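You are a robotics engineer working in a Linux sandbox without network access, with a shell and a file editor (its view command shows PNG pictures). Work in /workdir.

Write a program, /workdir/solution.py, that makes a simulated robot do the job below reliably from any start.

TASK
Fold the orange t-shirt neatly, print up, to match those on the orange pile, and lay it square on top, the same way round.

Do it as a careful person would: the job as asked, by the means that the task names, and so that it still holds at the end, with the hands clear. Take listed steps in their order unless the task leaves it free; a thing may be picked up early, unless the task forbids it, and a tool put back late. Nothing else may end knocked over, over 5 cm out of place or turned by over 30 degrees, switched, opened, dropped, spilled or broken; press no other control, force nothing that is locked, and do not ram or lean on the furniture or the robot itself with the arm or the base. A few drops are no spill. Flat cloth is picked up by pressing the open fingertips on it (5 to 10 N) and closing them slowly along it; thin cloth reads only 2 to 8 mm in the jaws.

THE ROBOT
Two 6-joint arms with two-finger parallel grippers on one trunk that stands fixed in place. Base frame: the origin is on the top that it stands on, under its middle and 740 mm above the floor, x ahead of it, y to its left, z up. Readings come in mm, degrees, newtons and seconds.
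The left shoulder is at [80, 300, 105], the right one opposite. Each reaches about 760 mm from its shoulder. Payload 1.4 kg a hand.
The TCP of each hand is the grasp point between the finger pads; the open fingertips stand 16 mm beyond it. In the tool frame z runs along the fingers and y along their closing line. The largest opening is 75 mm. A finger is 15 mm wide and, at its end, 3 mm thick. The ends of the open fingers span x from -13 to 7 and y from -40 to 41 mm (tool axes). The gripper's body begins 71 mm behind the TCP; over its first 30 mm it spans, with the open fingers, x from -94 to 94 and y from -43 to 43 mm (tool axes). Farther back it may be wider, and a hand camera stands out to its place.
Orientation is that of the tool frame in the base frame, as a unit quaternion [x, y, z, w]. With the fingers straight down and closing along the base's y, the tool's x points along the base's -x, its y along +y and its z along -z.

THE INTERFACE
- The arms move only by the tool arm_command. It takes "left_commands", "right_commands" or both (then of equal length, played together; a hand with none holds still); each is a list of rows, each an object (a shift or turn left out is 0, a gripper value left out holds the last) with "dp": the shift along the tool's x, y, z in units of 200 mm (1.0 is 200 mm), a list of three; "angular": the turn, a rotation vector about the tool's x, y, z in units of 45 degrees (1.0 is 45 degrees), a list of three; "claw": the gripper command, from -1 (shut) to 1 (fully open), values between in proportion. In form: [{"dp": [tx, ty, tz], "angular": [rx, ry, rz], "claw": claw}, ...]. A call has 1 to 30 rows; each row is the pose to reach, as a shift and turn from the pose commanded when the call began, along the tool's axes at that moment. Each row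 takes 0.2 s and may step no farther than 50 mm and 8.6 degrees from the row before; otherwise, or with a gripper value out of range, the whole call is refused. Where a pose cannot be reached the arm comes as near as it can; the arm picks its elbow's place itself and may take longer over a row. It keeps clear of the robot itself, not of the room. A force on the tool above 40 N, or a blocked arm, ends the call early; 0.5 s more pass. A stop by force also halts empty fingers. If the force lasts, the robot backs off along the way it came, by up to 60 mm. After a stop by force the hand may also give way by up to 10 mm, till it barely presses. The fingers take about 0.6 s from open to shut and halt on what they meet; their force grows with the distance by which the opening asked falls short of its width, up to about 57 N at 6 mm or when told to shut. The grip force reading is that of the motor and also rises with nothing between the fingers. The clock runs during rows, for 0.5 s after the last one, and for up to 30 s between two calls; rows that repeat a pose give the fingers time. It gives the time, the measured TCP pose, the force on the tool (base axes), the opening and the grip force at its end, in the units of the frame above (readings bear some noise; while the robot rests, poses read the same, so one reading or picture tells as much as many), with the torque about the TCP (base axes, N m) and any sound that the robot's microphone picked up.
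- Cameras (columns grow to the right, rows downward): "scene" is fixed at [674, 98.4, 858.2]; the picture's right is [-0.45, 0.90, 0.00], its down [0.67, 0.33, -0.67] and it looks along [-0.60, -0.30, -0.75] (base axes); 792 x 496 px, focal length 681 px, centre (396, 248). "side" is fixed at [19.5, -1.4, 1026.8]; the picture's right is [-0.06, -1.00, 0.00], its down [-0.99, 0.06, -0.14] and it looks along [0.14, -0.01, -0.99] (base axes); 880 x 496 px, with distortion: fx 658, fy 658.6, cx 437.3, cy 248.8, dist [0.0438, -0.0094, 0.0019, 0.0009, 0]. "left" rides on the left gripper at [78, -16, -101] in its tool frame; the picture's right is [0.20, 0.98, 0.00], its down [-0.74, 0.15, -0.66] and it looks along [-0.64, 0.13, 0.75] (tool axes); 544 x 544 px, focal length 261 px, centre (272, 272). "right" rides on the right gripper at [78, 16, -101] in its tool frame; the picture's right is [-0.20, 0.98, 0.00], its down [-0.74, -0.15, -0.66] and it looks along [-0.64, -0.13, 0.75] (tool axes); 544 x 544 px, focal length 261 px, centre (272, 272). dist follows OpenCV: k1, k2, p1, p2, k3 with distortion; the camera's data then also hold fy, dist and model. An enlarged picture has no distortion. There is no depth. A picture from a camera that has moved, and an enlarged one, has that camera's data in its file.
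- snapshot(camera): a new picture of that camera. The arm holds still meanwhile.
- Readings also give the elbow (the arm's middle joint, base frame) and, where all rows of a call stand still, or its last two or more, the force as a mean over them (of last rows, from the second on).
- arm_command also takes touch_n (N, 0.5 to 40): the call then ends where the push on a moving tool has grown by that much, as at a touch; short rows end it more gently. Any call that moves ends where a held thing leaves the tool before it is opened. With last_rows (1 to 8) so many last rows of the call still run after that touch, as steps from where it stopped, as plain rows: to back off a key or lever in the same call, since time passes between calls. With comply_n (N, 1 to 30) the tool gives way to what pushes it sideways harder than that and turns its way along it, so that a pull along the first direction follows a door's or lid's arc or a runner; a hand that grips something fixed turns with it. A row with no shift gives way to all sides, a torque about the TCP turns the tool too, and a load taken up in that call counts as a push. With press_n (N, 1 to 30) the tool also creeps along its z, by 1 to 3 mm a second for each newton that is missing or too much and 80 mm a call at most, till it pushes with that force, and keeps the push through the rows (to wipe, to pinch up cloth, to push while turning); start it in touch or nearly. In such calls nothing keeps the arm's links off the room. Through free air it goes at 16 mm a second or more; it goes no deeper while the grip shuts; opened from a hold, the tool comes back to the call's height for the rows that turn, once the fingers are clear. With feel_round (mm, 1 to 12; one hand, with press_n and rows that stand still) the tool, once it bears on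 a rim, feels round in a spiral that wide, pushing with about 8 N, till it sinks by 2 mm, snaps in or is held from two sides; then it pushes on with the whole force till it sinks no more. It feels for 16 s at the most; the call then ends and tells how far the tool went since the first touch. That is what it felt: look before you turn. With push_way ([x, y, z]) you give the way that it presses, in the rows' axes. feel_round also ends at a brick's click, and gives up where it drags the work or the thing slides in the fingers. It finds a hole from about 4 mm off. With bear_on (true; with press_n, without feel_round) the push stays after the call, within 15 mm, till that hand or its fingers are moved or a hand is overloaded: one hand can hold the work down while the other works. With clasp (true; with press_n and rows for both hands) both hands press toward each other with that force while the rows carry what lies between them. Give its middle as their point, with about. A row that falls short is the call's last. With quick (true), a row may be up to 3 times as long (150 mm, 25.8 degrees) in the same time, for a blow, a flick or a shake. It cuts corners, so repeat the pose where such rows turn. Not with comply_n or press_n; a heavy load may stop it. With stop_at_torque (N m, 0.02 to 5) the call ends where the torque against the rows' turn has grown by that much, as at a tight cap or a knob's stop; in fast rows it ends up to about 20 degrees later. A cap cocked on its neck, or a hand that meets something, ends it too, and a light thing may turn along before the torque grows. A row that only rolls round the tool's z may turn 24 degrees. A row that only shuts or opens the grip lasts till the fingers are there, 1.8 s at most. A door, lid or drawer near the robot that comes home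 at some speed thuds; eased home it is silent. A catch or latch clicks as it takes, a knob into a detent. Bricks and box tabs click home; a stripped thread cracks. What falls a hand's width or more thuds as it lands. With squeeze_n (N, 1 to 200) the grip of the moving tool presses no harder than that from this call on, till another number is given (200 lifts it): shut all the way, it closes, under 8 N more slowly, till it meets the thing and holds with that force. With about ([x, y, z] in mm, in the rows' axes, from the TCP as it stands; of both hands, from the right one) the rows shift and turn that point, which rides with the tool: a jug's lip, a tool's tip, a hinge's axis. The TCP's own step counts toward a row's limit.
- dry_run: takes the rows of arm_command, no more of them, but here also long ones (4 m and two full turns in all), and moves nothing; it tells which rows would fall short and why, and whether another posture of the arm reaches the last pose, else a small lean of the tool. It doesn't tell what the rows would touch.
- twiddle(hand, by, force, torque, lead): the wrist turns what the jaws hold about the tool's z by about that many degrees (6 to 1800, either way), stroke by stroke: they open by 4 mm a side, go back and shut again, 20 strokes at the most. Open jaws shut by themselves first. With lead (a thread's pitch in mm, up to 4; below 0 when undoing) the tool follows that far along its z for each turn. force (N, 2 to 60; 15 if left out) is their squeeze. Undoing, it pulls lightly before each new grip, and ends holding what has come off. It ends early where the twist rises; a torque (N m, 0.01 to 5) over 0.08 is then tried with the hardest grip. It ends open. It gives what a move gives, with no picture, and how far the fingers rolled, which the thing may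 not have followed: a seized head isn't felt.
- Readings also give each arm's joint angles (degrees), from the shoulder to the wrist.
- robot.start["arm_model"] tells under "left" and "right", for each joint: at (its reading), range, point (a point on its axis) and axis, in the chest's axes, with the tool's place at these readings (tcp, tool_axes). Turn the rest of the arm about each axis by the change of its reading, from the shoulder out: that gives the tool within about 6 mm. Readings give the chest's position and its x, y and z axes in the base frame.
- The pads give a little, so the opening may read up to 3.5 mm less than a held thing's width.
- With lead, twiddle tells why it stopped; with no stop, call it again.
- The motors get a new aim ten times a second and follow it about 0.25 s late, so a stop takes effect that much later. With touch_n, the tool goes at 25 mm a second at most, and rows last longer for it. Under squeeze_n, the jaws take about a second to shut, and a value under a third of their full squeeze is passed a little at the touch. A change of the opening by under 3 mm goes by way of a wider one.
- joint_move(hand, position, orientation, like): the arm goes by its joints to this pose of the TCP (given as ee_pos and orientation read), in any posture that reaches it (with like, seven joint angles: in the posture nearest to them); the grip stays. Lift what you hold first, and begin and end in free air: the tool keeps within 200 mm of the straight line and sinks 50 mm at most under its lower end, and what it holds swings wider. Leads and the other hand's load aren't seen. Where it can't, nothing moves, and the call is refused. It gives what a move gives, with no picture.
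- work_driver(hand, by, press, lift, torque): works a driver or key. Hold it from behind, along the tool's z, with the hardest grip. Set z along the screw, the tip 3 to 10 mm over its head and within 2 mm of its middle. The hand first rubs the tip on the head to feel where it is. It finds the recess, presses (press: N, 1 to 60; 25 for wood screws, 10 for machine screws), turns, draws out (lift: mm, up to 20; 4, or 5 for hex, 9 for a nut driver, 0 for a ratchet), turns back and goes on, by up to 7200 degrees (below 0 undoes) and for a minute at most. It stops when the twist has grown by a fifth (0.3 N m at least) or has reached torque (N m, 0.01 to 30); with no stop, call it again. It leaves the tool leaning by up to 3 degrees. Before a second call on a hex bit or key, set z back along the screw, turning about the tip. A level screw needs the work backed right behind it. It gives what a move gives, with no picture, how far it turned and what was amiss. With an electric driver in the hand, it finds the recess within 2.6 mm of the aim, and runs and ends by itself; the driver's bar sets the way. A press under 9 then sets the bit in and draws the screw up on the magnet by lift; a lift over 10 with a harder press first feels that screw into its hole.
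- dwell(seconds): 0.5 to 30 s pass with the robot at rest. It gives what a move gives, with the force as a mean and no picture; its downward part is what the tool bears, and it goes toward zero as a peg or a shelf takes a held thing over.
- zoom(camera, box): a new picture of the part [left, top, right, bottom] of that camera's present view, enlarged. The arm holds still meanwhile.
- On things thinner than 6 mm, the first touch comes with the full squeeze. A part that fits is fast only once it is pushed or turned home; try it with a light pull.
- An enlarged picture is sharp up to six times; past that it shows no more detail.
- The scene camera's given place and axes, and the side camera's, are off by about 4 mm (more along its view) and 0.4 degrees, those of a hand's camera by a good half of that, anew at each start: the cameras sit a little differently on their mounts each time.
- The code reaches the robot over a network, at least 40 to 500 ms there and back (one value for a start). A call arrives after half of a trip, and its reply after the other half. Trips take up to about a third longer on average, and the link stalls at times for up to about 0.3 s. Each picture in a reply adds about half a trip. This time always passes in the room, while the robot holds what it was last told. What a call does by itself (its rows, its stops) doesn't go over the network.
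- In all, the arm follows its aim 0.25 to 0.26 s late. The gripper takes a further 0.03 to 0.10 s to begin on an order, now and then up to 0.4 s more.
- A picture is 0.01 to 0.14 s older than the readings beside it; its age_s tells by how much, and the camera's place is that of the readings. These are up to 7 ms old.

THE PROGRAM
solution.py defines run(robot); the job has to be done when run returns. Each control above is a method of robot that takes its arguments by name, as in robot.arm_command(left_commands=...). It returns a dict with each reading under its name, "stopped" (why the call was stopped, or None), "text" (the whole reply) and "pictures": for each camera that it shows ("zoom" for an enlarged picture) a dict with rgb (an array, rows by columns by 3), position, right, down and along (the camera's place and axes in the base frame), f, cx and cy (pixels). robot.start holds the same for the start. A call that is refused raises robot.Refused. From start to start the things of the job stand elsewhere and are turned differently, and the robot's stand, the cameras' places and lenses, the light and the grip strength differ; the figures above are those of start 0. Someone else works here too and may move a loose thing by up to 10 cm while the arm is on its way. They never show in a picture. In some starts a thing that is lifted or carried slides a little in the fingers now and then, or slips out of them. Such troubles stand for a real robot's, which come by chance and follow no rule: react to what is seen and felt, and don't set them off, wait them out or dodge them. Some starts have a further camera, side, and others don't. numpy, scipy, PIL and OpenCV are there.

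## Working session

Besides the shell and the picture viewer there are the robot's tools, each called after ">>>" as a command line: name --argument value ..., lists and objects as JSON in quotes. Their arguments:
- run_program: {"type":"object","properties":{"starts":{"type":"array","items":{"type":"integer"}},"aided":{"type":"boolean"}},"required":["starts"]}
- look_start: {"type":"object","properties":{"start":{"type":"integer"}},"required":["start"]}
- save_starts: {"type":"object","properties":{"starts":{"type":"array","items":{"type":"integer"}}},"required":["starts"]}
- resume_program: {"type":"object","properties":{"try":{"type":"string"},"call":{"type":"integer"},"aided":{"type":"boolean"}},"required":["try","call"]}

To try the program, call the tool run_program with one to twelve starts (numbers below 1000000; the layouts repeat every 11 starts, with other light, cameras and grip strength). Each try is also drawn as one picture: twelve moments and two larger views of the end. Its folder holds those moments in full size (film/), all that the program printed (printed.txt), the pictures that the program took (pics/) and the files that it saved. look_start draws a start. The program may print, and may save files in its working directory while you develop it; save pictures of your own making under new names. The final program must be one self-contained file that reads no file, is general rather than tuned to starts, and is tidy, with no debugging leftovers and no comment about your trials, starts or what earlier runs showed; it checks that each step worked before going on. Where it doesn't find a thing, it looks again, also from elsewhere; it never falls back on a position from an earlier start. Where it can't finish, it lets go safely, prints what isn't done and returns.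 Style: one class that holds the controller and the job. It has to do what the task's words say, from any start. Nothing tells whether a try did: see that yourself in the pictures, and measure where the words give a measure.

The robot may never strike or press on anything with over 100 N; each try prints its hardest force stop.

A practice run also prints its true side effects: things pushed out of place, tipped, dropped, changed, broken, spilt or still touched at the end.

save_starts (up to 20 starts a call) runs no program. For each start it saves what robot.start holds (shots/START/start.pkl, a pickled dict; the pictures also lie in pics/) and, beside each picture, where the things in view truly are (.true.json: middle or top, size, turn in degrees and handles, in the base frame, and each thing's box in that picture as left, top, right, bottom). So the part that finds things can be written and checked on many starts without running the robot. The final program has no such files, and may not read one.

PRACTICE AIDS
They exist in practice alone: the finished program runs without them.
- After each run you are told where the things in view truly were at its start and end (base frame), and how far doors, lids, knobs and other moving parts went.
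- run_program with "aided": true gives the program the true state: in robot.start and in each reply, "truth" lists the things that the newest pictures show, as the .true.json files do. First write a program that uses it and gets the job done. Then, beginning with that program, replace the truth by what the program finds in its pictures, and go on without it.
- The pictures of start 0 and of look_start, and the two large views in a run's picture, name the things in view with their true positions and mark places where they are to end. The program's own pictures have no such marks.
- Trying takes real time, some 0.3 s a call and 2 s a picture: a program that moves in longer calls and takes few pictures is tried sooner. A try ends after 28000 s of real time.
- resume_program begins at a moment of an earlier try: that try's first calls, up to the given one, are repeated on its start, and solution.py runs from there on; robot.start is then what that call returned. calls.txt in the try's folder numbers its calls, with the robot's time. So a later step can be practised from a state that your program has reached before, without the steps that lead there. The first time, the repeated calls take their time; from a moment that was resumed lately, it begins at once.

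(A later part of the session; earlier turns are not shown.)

```bash
cd /workdir; head -c 29000 src/d_job.py
```

```text
    # ------------------------------------------------------- spreading the shirt

    def pinch_tip(self, view, tip, hands=HANDS):
        """Pinch a tip with the hand that suits it best; gives that hand, or None after a miss."""
        grip = self.grip_at(view, tip)
        return next(iter(self.pinch_any(*({hand: grip} for hand in hands)) or [None]))

    def draw_out(self, hand):
        """Let the shirt hang from one hand, then trail it across the table."""
        def to(x, y, z):
            at = [x, SIDE[hand] * y, z]
            return {hand: {'at': at, 'yaw': self.outward(hand, at), 'lean': 0}}

        self.move(to(290, 50, 350), to(290, -30, 600))
        self.move(to(290, -30, 490), to(290, -30, 610), to(290, -30, 490), to(290, -30, 600), quick=True)
        self.move(to(270, -170, 540), to(310, 290, 60))

    def take_ends(self, view, tip):
        """Take the shirt by a tip and by the end that then hangs lowest; false where that fails."""
        hand = self.pinch_tip(view, tip)
        for again in (True, True, False):
            if not hand:
                return False
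            self.draw_out(hand)
            for _ in range(2):
                view = self.look()
                distance = np.linalg.norm(view['points'] - self.pose(hand)[0][:2], axis=1)
                other = self.pinch_tip(view, view['points'][np.argmax(distance)], [OTHER[hand]])
                if other:
                    break
            if other and distance.max() > (400 if again else 250):
                return True
            self.release([hand])
            hand = other
        self.release()
        return False

    def hang_up(self, height, creased=False):
        """Raise the held edge level in front of the robot, pull it taut and shake the shirt out; gives its length.

        For a crease the hands turn along with it; else they face ahead.
        """
        left, right = (self.aim[hand][:2] for hand in HANDS)
        span, turn = np.linalg.norm(left - right), wrap(heading(left - right) - 90)
        legs = []
        for share, z in ((.1, 200), (.4, height - 100), (.7, height), (1, height)):
            middle = (1 - share) * (left + right) / 2 + share * np.array([385, 0])
            legs.append({})
            for hand in HANDS:
                at = np.r_[middle + SIDE[hand] * span / 2 * towards(90 + (1 - share) * turn), z]
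                at[0] = np.clip(at[0], 150 + .35 * z, self.wall - 70)
                yaw = self.aim[hand][3] - (share * turn if creased else min(1.5 * share, 1) * self.aim[hand][3])
                legs[-1][hand] = {'at': at, 'yaw': self.rolled(hand, at, yaw), 'lean': 0}
        self.move(*legs)
        if not all(map(self.holds, HANDS)):
            raise RuntimeError('the shirt slipped from a hand')
        while span < 620:
            span += 40
            self.move({hand: {'at': [385, SIDE[hand] * span / 2, height]} for hand in HANDS})
            reached = self.pose('left')[0][1] - self.pose('right')[0][1]
            if span - reached > 20:
                break
        self.move(*({hand: {'at': [x, SIDE[hand] * (reached + 8) / 2, height]} for hand in HANDS}
                    for x in (310, 420, 310, 385)), quick=True)
        return reached + 8

    def lay_across(self):
        """Hang the shirt up from both hands and lay it down towards the robot; true where a short edge is held.

        From a short edge it is laid at a slant, which brings a shoulder within reach of the other side's hand.
        """
        span = self.hang_up(540)
        short = span < 375
        hang, far = (460, min(self.edge - 5, self.wall - 80, 500)) if short else (370, min(self.limit, 500))
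        near, slant = (115 if far > 460 else 100) + np.clip(span - 350, 0, 200) * .55, -9 * self.hem_side * short
        slack = max(hang - 50 - far + near, 0)
        middle = (far + near) / 2 if short else near
        path = [(far, hang + 60), (far, hang), (middle, max(hang - far + middle, 50)),
                (middle, max(hang - far + middle - slack, 50)), (near, 50)]
        self.move(*({hand: {'at': np.r_[[near, 0] + (x - near) * towards(slant)
                                        + SIDE[hand] * span / 2 * towards(90 + slant), z]} for hand in HANDS}
                    for x, z in path))
        return short

    def better_grip(self, view):
        """With the shirt laid down in both hands, take one step towards holding both hem corners.

        A hem that lies free is taken at once; a free hem corner pairs with the one that is held;
        holding both sleeves frees the hem. False where no such grip was got.
        """
        ends = {hand: self.pose(hand)[0][:2] for hand in HANDS}
        hem = self.find_hem(view)
        if hem:
            self.release(rest=False)
            return self.pinch_hem(view, hem)
        sleeve, corner = self.find_sleeve(view), self.find_corner(view, ends)
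        tip = sleeve[0] if sleeve else view['points'][np.argmax(view['points'][:, 0])]
        hand = min(HANDS, key=lambda h: np.linalg.norm(ends[h] - (sleeve[1] if sleeve else tip)))
        if sleeve and np.linalg.norm(ends[hand] - tip) > 310:
            hand = OTHER[hand]
        elif corner and not (sleeve and np.linalg.norm(corner[0] - tip) < 60):
            tip, hand = corner[0], OTHER[corner[1]]
        elif tip[0] < ends[hand][0] + 90:
            return False
        self.release([hand], rest=False)
        return bool(self.pinch_tip(view, tip, [hand]))

    def pinch_hem(self, view, corners):
        corners = sorted(corners, key=lambda corner: -corner[1])
        return bool(self.pinch_any({hand: self.grip_at(view, corner) for hand, corner in zip(HANDS, corners)}))

    def fold_line(self, view, lie):
        """Points on the cloth along the fold line of one side, from the shoulder to the hem."""
        down = np.arange(-40, 560, 2.)
        line = self.on_table(lie, np.c_[np.full(len(down), STRIP_WIDTH / 2 - 7), down])
        line = line[self.sample(view['mask'], line, 0) > 0]
        if len(line) < 100:
            raise RuntimeError('the shirt does not lie where it was seen')
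        return line

    def lay_sideways(self, span, path, slant=0, shift=0):
        """Move the held side of the shirt through (x, z, extra height of the collar's end) points, and let go."""
        legs = []
        for x, z, extra in path:
            legs.append({'step': 30})
            for hand in HANDS:
                at = np.r_[[340, shift] + (x - 340) * towards(slant) + SIDE[hand] * span / 2 * towards(90 + slant),
                           z + extra * (SIDE[hand] != self.hem_side)]
                at[0] = min(at[0], self.wall - 48)
                legs[-1][hand] = {'at': at, 'yaw': self.rolled(hand, at, self.aim[hand][3] + slant)}
        self.move(*legs)
        self.release()

    def turn_sideways(self, view, lie):
        """With the hem in both hands, trade one corner for the other side's shoulder and lay the shirt sideways."""
        hand = HANDS[self.hem_side > 0]
        line = self.fold_line(view, lie)[8:]
        line = line[line[:, 0] <= self.limit]
        self.release([hand], rest=False)
        shoulder = next((spot for spot in line[:40:5] if self.pinch_poses(hand, spot, lie[2], play=15)), line[40])
        if not self.pinch_any({hand: (shoulder, lie[2])}, play=15, least=TWO_LAYERS):
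            return False
        self.lay_sideways(self.hang_up(450), SIDEWAYS, 5 * self.hem_side)
        return True

    def open_out(self, view, attempt):
        """Work round the shirt till it lies flat from its hem, then lay it sideways; false where that fails."""
        hem, sleeve = self.find_hem(view), self.find_sleeve(view)
        outermost = view['points'][np.argmax(view['points'] @ towards(70 * np.sin(2.4 * attempt)))]
        if self.pinch_hem(view, hem) if hem else self.take_ends(view, sleeve[0] if sleeve and attempt else outermost):
            for _ in range(7):
                short = self.lay_across()
                view = self.look()
                lie, slack, body, sleeves = self.fit_pattern(view, 180 - 9 * self.hem_side, True)
                if short and body < 32 and sleeves < 72 and slack < 160:
                    if self.turn_sideways(view, lie):
                        return True
                    break
                if not self.better_grip(view):
                    break
            self.release()
        return False

    # ----------------------------------------------------------------- folding

    def hang_by_fold_line(self, view, lie, exactly=False):
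        """Pinch both ends of the far side's fold line and lift the shirt, so that this side drops behind it."""
        hem_hand = HANDS[self.hem_side < 0]
        line = self.fold_line(view, lie)
        if not self.pinch_any({OTHER[hem_hand]: (line[8], lie[2]), hem_hand: (line[-12], lie[2] + 180)},
                              play=10, least=TWO_LAYERS, view=exactly and view):
            raise RuntimeError('the side could not be pinched')
        return self.hang_up(450, creased=True)

    def turn_over(self, view, lie):
        """Lay the shirt on its other face."""
        self.lay_sideways(self.hang_by_fold_line(view, lie), SIDEWAYS)

    def fold_sides(self, view, lie):
        """From print up: lay one side on the table and the body back over it, with the other side hanging under.

        The strip is laid turned towards the pile and off its side, which leaves room for the hands and for the pile.
        """
        far = min(self.edge - 25, self.wall - 95, 432)
        path = np.array(Z_FOLD) + [far, 0, 0]
        self.lay_sideways(self.hang_by_fold_line(view, lie, exactly=True), path, 12 * self.pile_side, -40 * self.pile_side)

    def measure_strip(self, view):
        """The folded strip: its lie and length, its near and far edges slice by slice, and where the print lies on it."""
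        lie = np.array([0., 0, 90 * self.hem_side + 12 * self.pile_side])
        for _ in range(2):
            across, down = self.in_pattern(lie, view['points']).T
            top, bottom = np.percentile(down, [.2, 99])
            if bottom - top < 330:
                raise RuntimeError('the sides did not fold under')
            levels = np.arange(top + 55, bottom - 15, 10)
            edges = np.array([[side(across[np.abs(down - level) < 3]) for side in (np.min, np.max)] for level in levels])
            slope, middle = np.polyfit(levels - top, edges.mean(1), 1)
            lie[:2] = self.on_table(lie, [middle, top])
            lie[2] -= self.hem_side * np.degrees(np.arctan(slope))
        flask = self.find_flask(view)
        return {'lie': lie, 'length': bottom - top + 4, 'edges': edges - edges.mean(),
                'flask': np.full(2, np.inf) if flask is None else self.in_pattern(lie, flask)}

    @staticmethod
    def neat(strip):
        """Whether the strip will give a neat shirt. Its hem end counts less, since that settles as it hangs."""
        upper, widths = strip['edges'][:22], np.ptp(strip['edges'], axis=1)
        return (strip['length'] > HEM[1] - 30 and abs(strip['flask'][0]) < 15 and widths.max() < STRIP_WIDTH + 50
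                and np.abs(widths[:22] - STRIP_WIDTH).max() < 22 and ((upper - np.median(upper, 0)) * [-1, 1]).max() < 12)

    def make_strip(self):
        """Get the shirt flat and both its sides folded under it; gives the strip, or None."""
        turns = None
        for attempt in range(14):
            view = self.look()
            lie, slack, body, sleeves = self.fit_pattern(view, 90 * self.hem_side, False)
            flask = self.find_flask(view)
            off = self.in_pattern(lie, flask)[0] if flask is not None else 0
            flat = body < 20 and abs(slack) < 25 and sleeves < 45
            if turns is None and flat:
                turns = 0
            if turns is None or turns > 4 or body > 45 or slack > 130 or abs(off) > 50:
                turns = 0 if self.attempt(self.open_out, view, attempt) else None
                continue
            lie[:2] = self.on_table(lie, [.8 * off, 0])
            turns += 1
            if view['print'].sum() < 120 or not flat:
                self.attempt(self.turn_over, view, lie)
            elif strip := self.attempt(self.fold_strip, view, lie):
                return strip
        return None

    def fold_strip(self, view, lie):
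        """Fold the sides under and give the strip; one that is not neat is opened again."""
        self.fold_sides(view, lie)
        view = self.look(10)
        strip = self.measure_strip(view)
        if self.neat(strip):
            return strip
        far = np.median(strip['edges'][:, 1])
        self.turn_over(view, np.r_[self.on_table(strip['lie'], [far - 9 - STRIP_WIDTH / 2, 0]), strip['lie'][2]])
        return None

    # --------------------------------------------------------------- the pile

    @property
    def near_hand(self):
        return HANDS[self.pile_side < 0]

    @staticmethod
    def on_packet(pose, point):
        """A point (towards the collar, to the left of that) of a folded shirt at pose (x, y, heading of the collar)."""
        return pose[:2] + point[0] * towards(pose[2]) + point[1] * towards(pose[2] + 90)

    @staticmethod
    def in_packet(pose, points):
        return (points - pose[:2]) @ towards(pose[2] + np.array([0, 90])).T

    def beyond(self, pose, points):
        """How far points lie outside a folded shirt at that pose."""
        return (np.abs(self.in_packet(pose, points)) - [FOLDED_LENGTH / 2, FOLDED_WIDTH / 2]).max(-1)

    def viewpoint(self, hand, centre, radius):
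        """A goal from which the hand's camera sees a disc past the fingers, as nearly from above as may be."""
        picture = self.robot.start['pictures'][hand]
        at, axes = (np.array(self.robot.start[hand + '_ee_pos']),
                    Rotation.from_quat(self.robot.start[hand + '_orientation']).as_matrix())
        mount = axes.T @ (picture['position'] - at)
        optics = axes.T @ np.array([picture[axis] for axis in ('right', 'down', 'along')]).T
        swing, reach, z, roll, tip, nod = (grid.ravel() for grid in np.meshgrid(
            self.outward(hand, centre) + np.arange(-45, 46, 15), np.arange(170, 421, 50), np.arange(220, 381, 40),
            np.arange(-100, 101, 25), np.arange(5, 56, 10), (0, -15, -30)))
        at = np.c_[BASE[hand][:2] + reach[:, None] * towards(swing), z]
        yaw = swing + roll
        lean = tip[:, None] * towards(swing) + nod[:, None] * towards(yaw)
        axes = tool_axes(yaw, lean)
        rim = np.c_[centre + radius * towards(np.arange(0, 360, 30)), np.full(12, 45)]
        eye = at + axes @ mount
        ray = (rim - eye[:, None]) @ (axes @ optics)
        column, row = (ray[..., k] / np.maximum(ray[..., 2], 1) * picture['f'] for k in (0, 1))
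        outside = np.maximum.reduce([np.abs(column) - picture['cx'] + 15, -row - picture['cy'] + 15, row + 25]).max(1)
        cost = 5 * np.maximum(outside, 0) + np.linalg.norm(eye[:, :2] - centre, axis=1) + .3 * z
        k = np.argmin(np.where(self.free(hand, at, axes), cost, np.inf))
        return {'at': at[k], 'yaw': yaw[k], 'lean': lean[k], 'jaw': 75}

    def overlook(self, hand, near, top, radius=185):
        """The folded shirt near a place, from above: its pose and its points as (towards the collar, left); or None."""
        self.swing(hand, self.viewpoint(hand, near, radius))
        picture = self.snapshot(hand)
        flask, collar, points = self.read_print(picture, near, top)
        if collar is None:
            return None
        pose, eye = np.r_[self.on_packet(np.r_[flask, collar], -FLASK), collar], np.asarray(picture['position'])
        return pose, self.in_packet(pose, points + (points - eye[:2]) * 14 / (eye[2] - top))  # The outline lies lower.

    def find_pile(self):
        """Look for the pile on both sides of the robot; it settles which way round the shirt is folded."""
        shown = sum(self.top_view(self.snapshot(camera), PILE_TOP)[0] * np.sign(MAP_Y) * (np.abs(np.abs(MAP_Y) - 550) < 130)
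                    for camera in self.cameras).sum()
        for x, hand in product((170, 330, 60), sorted(HANDS, key=lambda hand: -SIDE[hand] * shown)):
            found = self.overlook(hand, np.array([x, 530 * SIDE[hand]]), PILE_TOP, 230)
            self.swing(hand, self.resting(hand))
            if found and SIDE[hand] * found[0][1] > 300:
                self.pile, self.pile_side = found[0], SIDE[hand]
                self.hem_side = SIDE[hand] if abs(wrap(self.pile[2])) < 90 else -SIDE[hand]
                return True
        return False

    def locate_top(self, top):
        """The pile's uppermost shirt, as overlook gives it. Its print is also read from close by, where tilt does not tell."""
        hand, near, found = self.near_hand, self.pile[:2], None
        for radius, aside in ((185, 0), (215, 0), (250, 60), (250, -60)):
            found = self.overlook(hand, near + [aside, 0], top, radius) or found
            if found and np.linalg.norm(found[0][:2] - near) < 45:
                break
            near = found[0][:2] if found else near
        if not found:
            raise RuntimeError('the print on the pile does not show')
        flask = self.on_packet(found[0], FLASK)
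        yaw = self.outward(hand, flask)
        self.swing(hand, {'at': np.r_[flask + 30 * towards(yaw), top + 60], 'yaw': yaw, 'lean': 0, 'jaw': 75})
        close = self.read_print(self.snapshot(hand), flask, top)[0]
        if close is not None and np.linalg.norm(close - flask) < 55:
            found[0][:2] += close - flask
        return found

    def locate_pile(self):
        """Update the pile's pose; gives the points of all that is orange there."""
        seen, points = self.locate_top(self.top)
        collar = self.pile[2] + wrap(seen[2] - self.offset[2] - self.pile[2])
        self.pile = np.r_[self.on_packet(np.r_[seen[:2], collar], -self.offset), collar]
        return self.on_packet(seen, points.T[..., None])

    def stroke(self, pose, shift):
        """How the near hand slides the pile by a shift, its fingers square to a side and in line with the middle.

        Gives (cost, first goal, last place), with the fingertips at the height of the table.
        """
        hand, way, distance = self.near_hand, heading(shift), np.linalg.norm(shift)
        skew = wrap(way - pose[2], 90)
        half = (FOLDED_LENGTH if abs(wrap(way - pose[2], 180)) < 45 else FOLDED_WIDTH) / 2
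        tips = pose[:2] + (np.linspace(-35, distance, 5) - (half + 8) / np.cos(np.radians(skew)))[:, None] * towards(way)
        foot = BASE[hand][:2] + np.array(list(product((-35, 35), np.arange(-100, 101, 25))))
        room = self.beyond(pose, foot - np.linspace(0, 1, 11)[:, None, None] * shift).min(1)
        room = room.min() + max(25 - room[0], 0)
        if room < 0 or cdist(tips, foot).min() < 70 or cdist(tips, BASE[hand][None, :2]).min() < 160:
            return np.inf, None, None
        tip, back = (grid.ravel() for grid in np.meshgrid(np.arange(-25, 6, 5.), (0, 180)))
        outward = self.outward(hand, tips[2])
        yaw, lean = outward + wrap(way - skew + back - outward), tip[:, None] * towards(way - skew)
        axes = np.repeat(tool_axes(yaw, lean), 5, 0)
        at = np.tile(np.c_[tips, np.zeros(5)], (len(yaw), 1)) - 16 * axes[:, :, 2]
        cost = ((tip - 4) / np.where(back, 9, 4)) ** 2 + (skew / 18) ** 2 + np.exp(3 - room / 6)
        cost[~self.free(hand, at + 8 * UP, axes).reshape(-1, 5).all(1)] = np.inf
        k = np.argmin(cost)
        return cost[k], {'at': at[5 * k], 'yaw': yaw[k], 'lean': lean[k], 'jaw': 75}, at[5 * k + 4]

    def next_stroke(self, goal):
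        """The shift that begins the best way of one or two strokes round the arm's foot to a pose; None where none helps."""
        start, offset = np.r_[self.pile[:2], goal[2]], goal[:2] - self.pile[:2]
        ways = towards(goal[2] + np.add.outer(np.arange(0, 360, 90), np.arange(-28, 29, 7)))
        routes = [[way * (way @ offset)] for way in ways.reshape(-1, 2) if way @ offset > 15]
        for side, turn in product(range(4), (1, 3)):
            for pair in map(np.array, product(ways[side], ways[(side + turn) % 4])):
                lengths = np.linalg.solve(pair.T, offset)
                if lengths.min() > 25:
                    routes.append(pair * lengths[:, None])
        best = (offset @ offset / 150, None)
        for shifts in routes:
            cost, pose = np.sum((offset - np.sum(shifts, 0)) ** 2) / 150, start
            for shift in shifts:
                if cost < best[0]:
                    cost += 2.5 + self.stroke(pose, shift)[0]
                    pose = pose + np.r_[shift, 0]
            if cost < best[0]:
                best = cost, shifts[0]
        return best[1]

    def feel_table(self, hand, goal):
        """Lower the fingertips to a goal on the table; gives the height that they read there, or None on the pile."""
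        above = goal['at'] + (self.top + 45) * UP
        self.swing(hand, {**goal, 'at': above})
        for height in sorted({self.top - 20, PILE_TOP - 20, 0}, reverse=True):
            self.move({hand: {'at': goal['at'] + height * UP}, 'step': 15})
            if self.lag(hand)[2] < -18:
                self.move({hand: {'at': above}})
                return None
        self.move({hand: {'by': -14 * UP}})
        return self.pose(hand)[0][2] - goal['at'][2]

    def push(self, begin, end):
        """Push the pile's lowest shirt along, with the open fingertips just clear of the table, where they would jam."""
        hand, way = self.near_hand, unit(end - begin['at'])
        for back in (0, 25):
            start = begin['at'] - back * way
            floor = self.feel_table(hand, {**begin, 'at': start})
            if floor is not None:
                break
        else:
            raise RuntimeError('the fingers came down on the pile')
        height = floor + 13
        self.move({hand: {'at': start + height * UP}})
        with suppress(RuntimeError):  # A stroke that is stopped is made up for by the next one.
            for at in np.linspace(start, end + 8 * way, 2 + int(np.linalg.norm(end - start) / 45))[1:]:
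                self.move({hand: {'at': at + height * UP}, 'step': 15})
                jammed = self.lag(hand) @ way > 28
                height = max(height + (3 if jammed else .5 * (floor + 7 + at[2] - self.pose(hand)[0][2])), floor + 9)
        self.move({hand: {'by': 5 * UP - 35 * way}}, {hand: {'by': (self.top + 35) * UP}})

    def slide_pile(self, goal):
        """Slide the pile as near to a pose as strokes bring it; gives its points as last seen."""
        points = self.locate_pile() if self.unsure else None
        for _ in range(6):
            shift = self.next_stroke(goal)
            if shift is None:
                break
            _, begin, end = self.stroke(np.r_[self.pile[:2], goal[2]], shift)
            left = shift * (.45 if np.linalg.norm(shift) > 215 else 0)  # A long way is checked midway.
            self.unsure = True
            self.push(begin, end - np.r_[left, 0])
            self.pile = np.r_[self.pile[:2] + shift - left, goal[2]]
            points = self.locate_pile()
        self.unsure = False
        self.swing(self.near_hand, self.resting(self.near_hand))
        return points

    def fetch_pile(self, strip):
        """Slide the pile up to the strip, where both hands reach it."""
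        self.locate_pile()
        if self.home is None:
            self.home = self.pile
        edges = strip['edges']
        cloth = self.on_table(strip['lie'], list(product(np.linspace(edges.min(), edges.max(), 9), np.linspace(0, HEM[1] + 5, 9))))
        turn = -self.pile_side * wrap(self.home[2], 180)
        x = (312 if abs(wrap(self.home[2])) < 90 else 298) + max(.55 * turn, -turn)
        places = [np.array([x, self.pile_side * y, self.home[2]]) for y in range(300, 421, 5)]
        self.slide_pile(next((place for place in places if self.beyond(place, cloth).min() > 30), places[-1]))

    def return_pile(self):
        """Slide the pile back to where it stood; true where it is there."""
        self.slide_pile(self.home)
        return np.linalg.norm(self.pile[:2] - self.home[:2]) < 35

    # ----------------------------------------------------------------- stacking

    def stop(self, fold, z, grips, yaws):
        """The hands' (place, yaw) for holding the shirt with its fold's middle and its collar's heading at `fold`."""
        tips = {hand: np.r_[self.on_packet(fold, grips[hand]), z] for hand in HANDS}
        return {hand: (tip, self.rolled(hand, tip, yaws[hand] + fold[2])) for hand, tip in tips.items()}

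    def lay_on_pile(self, begin, held, target, grips, again):
        """Lift the shirt by its fold and lay it on the pile, collar first; gives the hands' last goals.

        `begin` and `target` are the fold's middle and the collar's heading; `held` and `grips` the hands' places from there.
        """
        yaws = {hand: self.aim[hand][3] - begin[2] for hand in HANDS}
        target = np.r_[target[:2], begin[2] + wrap(target[2] - begin[2])]
        folds = [np.r_[self.on_packet(target, (back, 0)), target[2]] for back, _ in ARC]
        laying = [self.stop(fold, PILE_TOP + z, grips, yaws) for fold, (_, z) in zip(folds, ARC)]
        if again:
            lifting = laying[:0:-1]
        else:
            lifting = [self.stop(begin, z, held, yaws) for z in (100, 150, 200, 250)]
            lifting += [self.stop(begin + k * (folds[0] - begin), PILE_TOP + ARC[0][1] + 8,
                                  {hand: held[hand] + k * (grips[hand] - held[hand]) for hand in HANDS}, yaws)
                        for k in np.arange(0, 1, .1)]
        legs = self.keep_apart(lifting + laying)
        self.move(*({**leg, 'step': 25} for leg in legs[:len(lifting) + 1]))
        self.stage('hang', self.pile)
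        near, far, along = self.near_hand, OTHER[self.near_hand], np.r_[towards(target[2] + 90), 0]
        for leg in legs[len(lifting) + 1:] + legs[-1:]:
            lags = {hand: self.lag(hand) for hand in HANDS}
            lags[far] += (lags[near] - lags[far]) @ along * along  # Along the fold one hand leads, the other keeps it taut.
            self.move({**{hand: {**leg[hand], 'at': leg[hand]['at'] + .8 * lags[hand]} for hand in HANDS}, 'step': 25})
            if leg is legs[-5]:
                self.stage('lay4', self.pile)
            if not all(map(self.holds, HANDS)):
                raise RuntimeError('the shirt slipped from a hand')
        self.stage('lay1', self.pile)
        self.release(jaw=28)
        return legs[-1]

    def sight_pile(self):
        """For each fixed camera that shows the pile's print, how far that lies from where the near hand found it."""
        expected, shifts = self.on_packet(self.pile, FLASK), []
        for camera in self.cameras:
            flask, collar, _ = self.read_print(self.snapshot(camera), expected, PILE_TOP)
            if collar is not None and np.linalg.norm(flask - expected) < 45 and abs(wrap(collar - self.pile[2])) < 8:
                shifts.append(flask - expected)
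        return shifts

    def misfit(self, strip):
        """How the folded shirt lies on the pile: the shift and turn that it is off by, and its worst measure in mm."""
        seen, points = self.locate_top(PACKET_TOP)
        self.swing(self.near_hand, self.resting(self.near_hand))
        self.top, self.offset = PACKET_TOP, np.r_[self.in_packet(self.pile, seen[:2]), wrap(seen[2] - self.pile[2])]
        size = np.array([FOLDED_LENGTH, FOLDED_WIDTH]) / 2
        outline = np.percentile(self.in_packet(self.pile, self.on_packet(seen, points.T[..., None])), [.2, 99.8], axis=0)
        over = outline * [[-1], [1]] - size
        flask = self.in_packet(self.pile, self.on_packet(seen, FLASK))
        flask -= [size[0] - strip['flask'][1], self.hem_side * strip['flask'][0]]
        shift = (flask + over[1] - over[0]) / 2
        worst = max(over.max(), .8 * np.abs(flask).max(), 2 * abs(self.offset[2]), over.sum(0).max() - 8)
        self.note('laid', self.offset, 'flask', flask, 'over', over, worst)
        return np.r_[shift, self.offset[2] / 2], worst

    def stack(self, strip):
        """Fold the strip in half onto the pile, and lay it again where it is off; true where it lies square."""
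        self.fetch_pile(strip)
        view, shifts = self.look(10), self.sight_pile()
        strip = self.measure_strip(view)
        if not self.neat(strip):
            raise RuntimeError('the folded sides have come open')
        lie, edges, far = strip['lie'], strip['edges'][17:22].mean(0), OTHER[self.near_hand]
        begin = np.r_[self.on_table(lie, (edges.mean(), FOLDED_LENGTH + 2)), lie[2] + 180]
        grips = {hand: np.array([0, self.hem_side * way * max(np.ptp(edges) / 2 - INSET, 55)])
                 for hand, way in ((far, -1), (self.near_hand, 1))}
        errors = self.pinch_any({hand: (self.on_packet(begin, grip), 
```

```bash
cd /workdir; tail -c +29001 src/d_job.py; cat src/z_dev.py
```

```text
lie[2] + 90) for hand, grip in grips.items()},
                                play=17, least=FOUR_LAYERS, view=view)
        if not errors:
            raise RuntimeError('the middle could not be pinched')
        held = {hand: grip - self.in_packet(begin, begin[:2] + errors[hand]) for hand, grip in grips.items()}
        shift = (shifts or self.sight_pile() or [0])[0] - errors[far]
        grips[far] = grips[far] + 12 * unit(grips[far]) + self.in_packet(self.pile, self.pile[:2] + shift)
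        target = np.r_[self.on_packet(self.pile, (6 - FOLDED_LENGTH / 2, 0)), self.pile[2]]
        for count in range(3):
            goals = self.lay_on_pile(begin, held, target, grips, count > 0)
            off, worst = self.misfit(strip)
            if worst < self.RELAY or worst > 60 or count == 2:
                break
            if not self.attempt(self.pinch_fold, goals):
                worst = self.misfit(strip)[1]
                break
            begin = np.r_[target[:2], begin[2] + wrap(target[2] - begin[2])]
            target = np.r_[self.on_packet(target, -off), target[2] - off[2]]
        return worst < 24

    RELAY = 20

    def pinch_fold(self, goals):
        """Take the folded shirt on the pile again where the hands let go of it."""
        if not self.hover({hand: {**goal, 'at': goal['at'] + 55 * UP, 'jaw': JAW} for hand, goal in goals.items()}):
            raise RuntimeError('the hands cannot get back to the fold')
        self.pinch({hand: {'at': goal['at'] + np.r_[10 * towards(self.pile[2]), 0]} for hand, goal in goals.items()}, PILE_TOP)
        if not all(map(self.holds, HANDS)):
            raise RuntimeError('the fold could not be pinched')
        return True

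    def clear_pile(self):
        """Take the shirt off the pile, or from beside it, and set it down in the middle of the table."""
        view = self.look()
        away = self.beyond(self.pile, view['points'])
        if away.max() > 90:
            hand = self.pinch_tip(view, view['points'][np.argmax(away)])
        else:
            grips = ({self.near_hand: (self.pile[:2], self.pile[2] + turn)} for turn in (0, 90))
            hand = self.pinch_any(*grips, height=PILE_TOP + 10) and self.near_hand
        if not hand:
            return False
        for at in (np.r_[self.aim[hand][:2], 250], [290, 120 * self.pile_side, 560], [300, -60 * self.pile_side, 560],
                   [300, -60 * self.pile_side, 110]):
            self.move({hand: {'at': self.ahead(at), 'yaw': self.outward(hand, self.ahead(at)), 'lean': 0}})
        self.release([hand])
        self.top, self.offset, self.unsure = PILE_TOP, np.zeros(3), True
        return True

    # ------------------------------------------------------------------ the job

    def stage(self, *a):
        pass

    note = stage

    def attempt(self, step, *arguments):
        """A step's result; where it goes wrong, the hands let go and return to rest, and the result is None."""
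        try:
            return step(*arguments)
        except (RuntimeError, self.robot.Refused) as trouble:
            print('Trouble:', trouble)
            self.recover()
            return None

    def job(self):
        """Fold and stack the shirt, afresh where it does not come out right; gives what is left undone."""
        self.move({hand: self.resting(hand) for hand in HANDS})
        self.rest_joints = {hand: self.state[hand + '_joint angles'] for hand in HANDS}
        self.survey_table()
        if not any(self.attempt(self.find_pile) for _ in range(2)):
            return 'the pile was not found, so the shirt is not folded'
        for tries_left in range(self.TRIES - 1, -1, -1):
            strip = self.make_strip()
            if not strip:
                return 'the shirt could not be folded neatly and is not on the pile'
            square = self.attempt(self.stack, strip)
            if not square and tries_left:
                any(self.attempt(self.clear_pile) for _ in range(3))
            if self.home is not None and not any(self.attempt(self.return_pile) for _ in range(3)):
                return 'the pile is not back in its place' + ('' if square else ', and the shirt is not square on it')
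            if square:
                return None
        return 'the shirt does not lie square on the pile'

    TRIES = 4

    def run(self):
        try:
            undone = self.job()
        except (RuntimeError, self.robot.Refused) as trouble:
            undone = f'the work was broken off: {trouble}'
            with suppress(RuntimeError, self.robot.Refused):
                self.recover()
        print(f'Not done: {undone}.' if undone else 'The shirt lies folded on its pile.')


def run(robot):
    ShirtFolder(robot).run()


import os, pickle, time, traceback
class Spy:
    def __init__(s,robot): s.r=robot; s.start=robot.start; s.Refused=robot.Refused; s.n=0; s.f=open('log.txt','w'); s.t0=time.time(); s.truth=None; s.pile=None; s.piles={}; s.clock=0; s.note(robot.start)
    def note(s,r):
        for t in r.get('truth') or []:
            if t['name']=='orange t-shirt': s.truth=t
            if t['name'].startswith('folded'): s.piles[t['centre'][2]>22]=t
            if t['name'].startswith('folded') and t['centre'][2]>22: s.pile=t
    def say(s,*a): print(*[np.round(x,1).tolist() if isinstance(x,(np.ndarray,float,np.floating)) else x for x in a],file=s.f,flush=True)
    def __getattr__(s,name):
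        def call(**k):
            r=getattr(s.r,name)(**k); s.n+=1; s.note(r); s.clock=r.get('clock') or s.clock
            odd=[l[:260] for l in r['text'].split('\n') if not l.startswith(('left_','right_','left joints','right joints','stops so','chest','clock','truth'))]
            if name=='arm_command':
                import sys; fr=sys._getframe(); names=[]
                while fr: names.append(fr.f_code.co_name); fr=fr.f_back
                hs=[h for h in HANDS if h+'_commands' in k]
                s.say('#%d'%s.n,'/'.join([n for n in names if n not in('call','move','wrapped')][:2][::-1]),len(k[hs[0]+'_commands']),'t=%.0f/%.0f'%(s.clock,time.time()-s.t0),*['%s%s F%s w%s'%(h[0],np.int_(r[h+'_ee_pos']).tolist(),np.int_(r[h+'_contact_force']).tolist(),r[h+'_grip_width']) for h in hs],odd or '')
            elif name not in('snapshot','zoom') and 'every row' not in r['text']: s.say('#%d'%s.n,name,odd)
            return r
        return call
class Dev(ShirtFolder):
    def px(s,p): return int((860-p[1])/2),int((680-p[0])/2)
    def flush(s):
        if getattr(s,'im',None) is not None: cv2.imwrite(s.imname,s.im[20:330,230:630])
    def look(s,*a):
        import sys; v=super().look(*a); r=s.robot; who=sys._getframe(1).f_code.co_name
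        s.im=np.ascontiguousarray(v['rgb'][...,::-1]); s.imname='v%03d_%s.png'%(r.n,who)
        if r.truth:
            for p,t in zip(r.truth['own_corners']+[r.truth['neck']],'HHSSN'): cv2.putText(s.im,t,(s.px(p)[0]-3,s.px(p)[1]+3),0,0.3,(255,255,255),1)
            r.say('   T',np.int_(r.truth['own_corners']).tolist(),np.int_(r.truth['neck']).tolist(),r.truth['lies_open'],r.truth['top_z'])
        r.say('   look',who,'area',v['mask'].sum()*4,'print',v['print'].sum())
        pickle.dump(dict(mask=np.packbits(v['mask']),seen=np.packbits(v['seen']),rgb=cv2.imencode('.jpg',v['rgb'],[1,97])[1],truth=r.truth,edge=s.edge,wall=s.wall),open(s.imname[:-3]+'pkl','wb'))
        s.flush(); return v
    def fit_pattern(s,v,down,whole):
        lie,k,b,sl=super().fit_pattern(v,down,whole); s.robot.say('   fit',down,lie,float(k),float(b),float(sl))
        if b<55:
            P=np.vstack([PATTERN[::-1]*[-1,1],PATTERN]); P=P-np.outer(P[:,1]>260,[0,k])
            cv2.polylines(s.im,[np.array([s.px(p) for p in s.on_table(lie,P)])],False,(0,255,0),1); cv2.putText(s.im,'%.0f %.0f %.0f'%(k,b,sl),(470,45+20*whole),0,.7,(0,255,255),1); s.flush()
        return lie,k,b,sl
    def pinch_any(s,*c,**k):
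        for g in c[0].values(): cv2.circle(s.im,s.px(g[0]),6,(255,255,0),2)
        s.flush(); o=super().pinch_any(*c,**k)
        if not o: s.robot.say('   NOPINCH',c)
        return o
    def hang_up(s,*a,**k):
        if s.robot.clock>s.t0+s.limit_t and a[0]>500 or s.robot.clock>s.t0+s.limit_t+150: raise TimeoutError
        o=super().hang_up(*a,**k); s.robot.say('   span',o)
        if a[0]<500: cv2.imwrite('z%03d_hang.jpg'%s.robot.n,s.snapshot('scene')['rgb'][...,::-1])
        return o
    limit_t=270
    def pinch(s,goals,*a):
        ok=super().pinch(goals,*a); s.robot.say('   PINCH',ok,*[(h,np.int_(g['at'][:2]).tolist(),int(g.get('yaw',0)),np.int_(g.get('lean',0)).tolist()) for h,g in goals.items()]); return ok
    def measure_strip(s,*a):
        o=super().measure_strip(*a); s.robot.say('   strip',o['lie'],o['length'],'flask',o['flask'],'w',np.ptp(o['edges'],axis=1).mean(),np.int_(o['edges'][::4].T).tolist()); return o
    def stage(s,name,pose):
        if name in('hang','lay4','lay1'): s.closeup(name,pose,210,50); s.robot.say('   T',s.robot.truth)
    def note(s,*a):
        s.closeup('laid',s.pile,190,50); s.robot.say('   NOTE',*a); s.robot.say('   T',s.robot.truth); s.robot.say('   slabs',s.slabs(),'believed',s.pile)
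    def slabs(s): return [np.int_(np.r_[t['centre'][:2],wrap(t['yaw']+90)]).tolist() for k,t in sorted(s.robot.piles.items())]
    def read_print(s,p,near,top):
        o=super().read_print(p,near,top); n=s.robot.n; cv2.imwrite('h%03d.jpg'%n,p['rgb'][...,::-1]); pickle.dump(dict(p=p,near=near,top=top,piles=s.robot.piles,truth=s.robot.truth,pose={h:s.pose(h) for h in HANDS}),open('h%03d.pkl'%n,'wb'))
        s.robot.say('   read',o[0],o[1],o[2] is not None and len(o[2])*4); return o
    def aim_error(s,hand,view,spot):
        snap=s.snapshot; p=snap(hand); s.snapshot=lambda c:p; o=super().aim_error(hand,view,spot); del s.snapshot; n=s.robot.n
        cv2.imwrite('a%03d.jpg'%n,p['rgb'][...,::-1]); pickle.dump(dict(p=p,mask=view['mask'],spot=spot,hand=hand,pose={h:s.pose(h) for h in HANDS}),open('a%03d.pkl'%n,'wb')); s.robot.say('   aim',hand,o); return o
    def return_pile(s):
        return True if s.SKIP else super().return_pile()
    SKIP=False
    def sight_pile(s):
        o=super().sight_pile(); s.robot.say('   sighted',np.array(o),'by hand',s.pile,'slabs',s.slabs()); return o
    def locate_pile(s,*a):
        o=super().locate_pile(*a); s.robot.say('   located',s.pile,'slabs',s.slabs()); return o
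    def push(s,b,e):
        w=unit((e-b['at'])[:2]); s.robot.say('   push',int(heading(w)),int(np.linalg.norm(e-b['at'])-35),'skew',int(wrap(heading(w)-s.pile[2],90)),'lean',int(round(np.linalg.norm(b['lean'])*np.sign(b['lean']@w))),'from',s.pile); super().push(b,e)
    def next_stroke(s,goal):
        s.robot.say('   route',goal); return super().next_stroke(goal)
    def feel_table(s,*a):
        o=super().feel_table(*a); s.robot.say('   floor',o); return o
    def fold_sides(s,*a):
        s.robot.say('   FOLD'); o=super().fold_sides(*a); s.closeup('strip',(340,0),260); s.folds+=1; return o
    folds=0
    def neat(s,t):
        o=super().neat(t); s.robot.say('   neat',o); return o or ((s.folds>0 or s.robot.clock>s.t0+s.limit_t) and t['length']>400 and np.ptp(t['edges'],axis=1).mean()<270)
    def attempt(s,step,*a):
        try: return step(*a)
        except (RuntimeError,s.robot.Refused) as e:
            s.robot.say('   TROUBLE',step.__name__,str(e)[:200]); print('Trouble %.0f:'%s.robot.clock,step.__name__,str(e)[:100]); s.recover()
    TRIES=1
    RELAY=5
    def closeup(s,name,c,half=200,z=10):
        for cam in s.cameras:
            p=s.robot.start['pictures'][cam]; P=np.array([[c[0]+i*half,c[1]+j*half,z] for i in(-1,1) for j in(-1,1)]); u,v,_=s.project(p,P); h,w=p['rgb'].shape[:2]
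            box=[int(max(u.min(),0)),int(max(v.min(),0)),int(min(u.max(),w)),int(min(v.max(),h))]
            if box[2]-box[0]>40 and box[3]-box[1]>40:
                q=s.robot.zoom(camera=cam,box=box)['pictures']['zoom']; nm='z%03d_%s_%s'%(s.robot.n,name,cam); cv2.imwrite(nm+'.jpg',q['rgb'][...,::-1],[1,97])
                pickle.dump(dict(p={k:v for k,v in q.items() if k!='rgb'},pose={h:s.pose(h) for h in HANDS},truth=s.robot.truth,piles=s.robot.piles,pile=s.pile),open(nm+'.pkl','wb'))
    def job(s):
        s.t0=s.robot.start['clock']; o=super().job(); s.closeup('end',s.pile,190,50); print('t',s.robot.clock); return o
    def find_pile(s):
        o=super().find_pile(); s.robot.say('edge',s.edge,s.wall,s.pile,s.pile_side,s.hem_side); return o
def run(robot):
    spy=Spy(robot)
    if 'left' not in (robot.start.get('pictures') or {}) or 'scene' not in robot.start['pictures']:
        spy.start=dict(robot.start); spy.start['pictures']={c:spy.snapshot(camera=c)['pictures'][c] for c in('side','scene','left','right')}
    try: Dev(spy).run()
    except TimeoutError: print('out of time')
    except Exception: print(traceback.format_exc()[-700:])
```

```bash
cd /workdir; ls runs | tail -30; ls runs/022*; cat dev/mock.py; cat dev/ed.py
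```

```text
015_start15
015_start16
015_start17
016_start11
016_start12
016_start13
016_start14
016_start15
016_start16
016_start17
016_start18
016_start19
016_start20
016_start21
017_start11
017_start12
017_start13
017_start14
017_start15
017_start16
017_start17
017_start18
017_start19
017_start20
017_start21
018_start18
019_start18
020_start18
021_start18
022_start18
a017.jpg
a017.pkl
a018.jpg
a018.pkl
a062.jpg
a062.pkl
a063.jpg
a063.pkl
calls.txt
film
film.png
h011.jpg
h011.pkl
h036.jpg
h036.pkl
h038.jpg
h038.pkl
h052.jpg
h052.pkl
h054.jpg
h054.pkl
h058.jpg
h058.pkl
h059.jpg
h059.pkl
h085.jpg
h085.pkl
h087.jpg
h087.pkl
h113.jpg
h113.pkl
h115.jpg
h115.pkl
h141.jpg
h141.pkl
h143.jpg
h143.pkl
h166.jpg
h166.pkl
h168.jpg
h168.pkl
h170.jpg
h170.pkl
h181.jpg
h181.pkl
h183.jpg
h183.pkl
h185.jpg
h185.pkl
log.txt
pics
printed.txt
solution.py
v014_make_strip.pkl
v014_make_strip.png
v034_fold_strip.pkl
v034_fold_strip.png
v057_stack.pkl
v057_stack.png
z025_hang.jpg
z031_strip_side.jpg
z031_strip_side.pkl
z032_strip_scene.jpg
z032_strip_scene.pkl
z067_hang_side.jpg
z067_hang_side.pkl
z068_hang_scene.jpg
z068_hang_scene.pkl
z072_lay4_side.jpg
z072_lay4_side.pkl
z073_lay4_scene.jpg
z073_lay4_scene.pkl
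z079_lay1_side.jpg
z079_lay1_side.pkl
z080_lay1_scene.jpg
z080_lay1_scene.pkl
z089_laid_side.jpg
z089_laid_side.pkl
z090_laid_scene.jpg
z090_laid_scene.pkl
z095_hang_side.jpg
z095_hang_side.pkl
z096_hang_scene.jpg
z096_hang_scene.pkl
z100_lay4_side.jpg
z100_lay4_side.pkl
z101_lay4_scene.jpg
z101_lay4_scene.pkl
z107_lay1_side.jpg
z107_lay1_side.pkl
z108_lay1_scene.jpg
z108_lay1_scene.pkl
z117_laid_side.jpg
z117_laid_side.pkl
z118_laid_scene.jpg
z118_laid_scene.pkl
z123_hang_side.jpg
z123_hang_side.pkl
z124_hang_scene.jpg
z124_hang_scene.pkl
z128_lay4_side.jpg
z128_lay4_side.pkl
z129_lay4_scene.jpg
z129_lay4_scene.pkl
z135_lay1_side.jpg
z135_lay1_side.pkl
z136_lay1_scene.jpg
z136_lay1_scene.pkl
z145_laid_side.jpg
z145_laid_side.pkl
z146_laid_scene.jpg
z146_laid_scene.pkl
z187_end_side.jpg
z187_end_side.pkl
"""kinematic stand-in: checks reach and arm-to-arm gaps of every planned move"""
import os,sys,pickle,numpy as np
exec(''.join(open('/workdir/src/'+f).read() for f in ('a_head.py','b_motion.py','c_vision.py','d_job.py')))
class R:
    Refused=KeyError
    def __init__(s,st): s.start=st; s.p={h:(np.array(st[h+'_ee_pos']),Rotation.from_quat(st[h+'_orientation']).as_matrix()) for h in HANDS}; s.t=0; s.span=500; s.verbose=True
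    def dry_run(s,**k):
        n=len(next(iter(k.values()))); B={}
        for h in HANDS:
            p,A=s.p[h]; rows=k.get(h+'_commands',[dict(dp=[0,0,0],angular=[0,0,0])]*n)
            B[h]=solve_arm(h,np.array([p+A@np.array(r['dp'])*200 for r in rows]),np.array([A@Rotation.from_rotvec(np.radians(np.array(r['angular'])*45)).as_matrix() for r in rows]))[1]
        gap=min((cdist(l[:,:3],r[:,:3])-l[:,3:]-r[:,3]).min() for l,r in zip(B['left'],B['right']))
        if gap<15: print('   dry short',int(gap))
        return dict(text='ok' if gap>=15 else 'short')
    def joint_move(s,hand,position,orientation,like):
        print('   JOINT MOVE'); s.p[hand]=(np.array(position,float),Rotation.from_quat(orientation).as_matrix()); return s.out
    def arm_command(s,quick=False,**k):
        P={h:[s.p[h]] for h in HANDS}; n=len(next(iter(k.values())))
        for h in HANDS:
            p,A=s.p[h]
            for i in range(n):
                r=k[h+'_commands'][i] if h+'_commands' in k else dict(dp=[0,0,0],angular=[0,0,0])
                q=(p+A@np.array(r['dp'])*200,A@Rotation.from_rotvec(np.radians(np.array(r['angular'])*45)).as_matrix())
                d=np.linalg.norm(q[0]-P[h][-1][0]); a=np.degrees(Rotation.from_matrix(q[1]@P[h][-1][1].T).magnitude())
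                assert d<=50*(3 if quick else 1) and a<=8.6*(3 if quick else 1),(d,a)
                P[h].append(q)
            s.p[h]=P[h][-1]
        B={h:solve_arm(h,np.array([a for a,b in P[h]]),np.array([b for a,b in P[h]])) for h in HANDS}
        gap=[(cdist(l[:,:3],r[:,:3])-l[:,3:]-r[:,3]).min() for l,r in zip(B['left'][1],B['right'][1])]
        kk=np.argmin(gap); l,r=B['left'][1][kk],B['right'][1][kk]; D=cdist(l[:,:3],r[:,:3])-l[:,3:]-r[:,3]; ij=np.unravel_index(D.argmin(),D.shape); NM=['up']*5+['fore']*6+['wr0','motor','wr','wr2']+['rail']*2+['body']*2+['cam0','cam']+['fin']*2
        pair=(NM[ij[0]],np.int_(l[ij[0],:3]).tolist(),NM[ij[1]],np.int_(r[ij[1],:3]).tolist()) if min(gap)<25 else ''
        low=min((B[h][1][:,:-2,2]-B[h][1][:,:-2,3]).min() for h in HANDS)
        s.t+=n*.2+.8; fr=sys._getframe(2).f_code.co_name
        tilt={h:int(np.degrees(np.arccos(np.clip(-s.p[h][1][2,2],-1,1)))) for h in HANDS}
        if s.verbose or min(gap)<25 or low<-15 or not all(B[h][0].all() for h in HANDS): print(' ',fr,n,'gap %.0f@%d low %.0f'%(min(gap),np.argmin(gap),low),'bad',[int((~B[h][0]).sum()) for h in HANDS],*[(np.int_(s.p[h][0]).tolist(),tilt[h]) for h in HANDS],pair)
        out=dict(stopped=None,text='')
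        for h in HANDS: out.update({h+'_ee_pos':s.p[h][0],h+'_orientation':Rotation.from_matrix(s.p[h][1]).as_quat(),h+'_grip_width':3.6})
        d=out['left_ee_pos'][1]-out['right_ee_pos'][1]
        if fr=='hang_up' and d>s.span: out['left_ee_pos']=out['left_ee_pos']-[0,(d-s.span)/2,0]; out['right_ee_pos']=out['right_ee_pos']+[0,(d-s.span)/2,0]
        s.out=out; return out
def poly(P):
    m=np.zeros(MAP_X.shape,'u1'); cv2.fillPoly(m,[np.int32(np.c_[(860-P[:,1])/2,(680-P[:,0])/2].round())],1); mask=m>0
    b=max(cv2.findContours(m,cv2.RETR_EXTERNAL,cv2.CHAIN_APPROX_NONE)[0],key=len)[:,0]; b=np.c_[MAP_X[b[:,1],0],MAP_Y[0,b[:,0]]]
    return dict(mask=mask,seen=np.ones_like(mask),outline=resample(ndimage.gaussian_filter1d(b,1.2,axis=0,mode='wrap'),4),points=np.c_[MAP_X[mask],MAP_Y[mask]],print=np.zeros(3),outside=CELL*(ndimage.distance_transform_edt(~mask)-ndimage.distance_transform_edt(mask)))
full=np.vstack([PATTERN[::-1]*[-1,1],PATTERN]); clip=lambda lo,hi,b=999:np.c_[np.clip(full[:,0],lo,hi),np.minimum(full[:,1],b)]
PILES=[(450,np.inf,(205,520,180)),(550,550,(106,-549,30)),(600,600,(123,-561,3)),(600,600,(192,-582,-13)),(497,np.inf,(271,509,182)),(600,600,(187,-554,31)),(600,600,(207,-536,16)),(600,600,(240,-520,-1)),(600,600,(176,-505,17)),(600,600,(111,-567,-20)),(600,600,(180,-536,30))]
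def make(edge,wall,verbose,side=-1):
    r=R(pickle.load(open('/workdir/shots/0/start.pkl','rb'))); r.verbose=verbose; F=ShirtFolder(r); F.edge=edge; F.wall=wall; F.limit=min(edge-12,wall-56); F.hem_side=side; F.rest_joints=dict(left=0,right=0); 
    F.aim_error=lambda *a:np.zeros(2); F.move({h:F.resting(h) for h in HANDS}); return r,F
def front(edge,wall,verbose,along):
    r,F=make(edge,wall,verbose); F.pile_side=1 if wall>1e4 else -1; F.look=lambda *a:poly(F.on_table(np.array([340,250,-90.]),clip(-105,105))); side=F.hem_side
    def hold(a,b,span):
        r.span=span; assert F.pinch_any({'left':a,'right':b}); print('lay',F.lay_across())
    hold(([310,290],-90),([300,-150],90),520); F.release(rest=False); hold(([F.limit-10,150],-135),([F.limit-10,-150],135),340)
    lie=np.array([545,0,180.-9*side]); lie[:2]=np.array([115,0])-HEM[1]*towards(lie[2])*.97
    v=poly(F.on_table(lie,full)); lie=F.fit_pattern(v,180-9*side,True); print(lie); r.span=414
    assert F.turn_sideways(v,lie[0])
    lie=np.array([305,-253*side,side*93.]); v=poly(F.on_table(lie,clip(-107,999))); print(lie,F.fit_pattern(v,90*side,False))
    F.turn_over(v,lie); F.fold_sides(v,lie)
def back(edge,wall,pile,verbose):
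    r,F=make(edge,wall,verbose); side=F.hem_side; T=dict(pile=np.array(pile,float),err=np.array([14,-18,4.]),top=None)
    F.pile_side=int(np.sign(pile[1])); h=side*90.+12*F.pile_side; lie=np.r_[[min(edge-25,wall-95,432)-92,-40*F.pile_side-21*F.pile_side]-245*towards(h),h]; v=poly(F.on_table(lie,clip(-97,97)))
    F.find_flask=lambda v:F.on_table(lie,[4,195]); F.neat=lambda s:True; F.look=lambda *a:v; strip=F.measure_strip(v)
    F.snapshot=lambda c:dict(position=np.array([0,0,1e5])); F.top_view=lambda p,h:(MAP_Y*pile[1]>0,);  F.feel_table=lambda h,g:(ft(h,g),5)[1]
    def rp(p,near,top):
        P=T['pile'] if T['top'] is None else np.r_[F.on_packet(T['pile'],T['top']),T['pile'][2]+T['top'][2]]
        return F.on_packet(P,FLASK),P[2],F.on_packet(P,np.array(list(product((-122,0,122),(-107,107)))).T[...,None])
    F.read_print=rp
    pu=F.push; ft=ShirtFolder.feel_table.__get__(F); lp=F.lay_on_pile
    def push(b,e):
        w=unit((e-b['at'])[:2]); d=np.linalg.norm(e-b['at'])-35; print('  push',int(heading(w)),int(d),'skew',int(wrap(heading(w)-F.pile[2],90)),'lean',int(round(np.linalg.norm(b['lean'])*np.sign(b['lean']@w))),'yaw',int(b['yaw']),'from',F.pile); pu(b,e); T['pile'][:2]+=d*w
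    def lay(begin,held,target,grips,again):
        o=lp(begin,held,target,grips,again); P=np.r_[F.on_packet(target,(116,0)),target[2]]+T['err']; T['top']=np.r_[F.in_packet(T['pile'],P[:2]),P[2]-T['pile'][2]]; return o
    F.push=push; F.lay_on_pile=lay; F.note=print
    F.pile=np.array(pile,float); hand=F.near_hand
    print(F.find_pile(),F.hem_side); print('stack',F.stack(strip)); print('back',F.return_pile(),T['pile'],r.t)
if __name__=='__main__':
  import traceback
  np.set_printoptions(precision=1,suppress=True,legacy='1.25')
  if 'f' in sys.argv[1]:
   for i,a in enumerate([(600,600),(550,550),(450,np.inf),(497,np.inf)]):
    for al in (0,):
     print('==',a,al)
     try: front(*a,i==0 and al==0,al)
     except (RuntimeError,AssertionError) as e: print('ERR',traceback.format_exc()[-500:])
  if 'b' in sys.argv[1]:
   for i,a in enumerate(PILES):
     if os.environ.get('ONLY') and str(i) not in os.environ['ONLY'].split(): continue
     print('==',i,a)
     try: back(*a,str(i) in sys.argv[2:])
     except (RuntimeError,AssertionError) as e: print('ERR',traceback.format_exc()[-400:])
def sub(f,a,b):
    f='/workdir/src/'+f; s=open(f).read(); assert s.count(a)==1,(f,a,s.count(a)); open(f,'w').write(s.replace(a,b))
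def between(f,a,b,new):
    f='/workdir/src/'+f; s=open(f).read(); i=s.index(a); j=s.index(b,i) if b else len(s); open(f,'w').write(s[:i]+new+s[j:])
```

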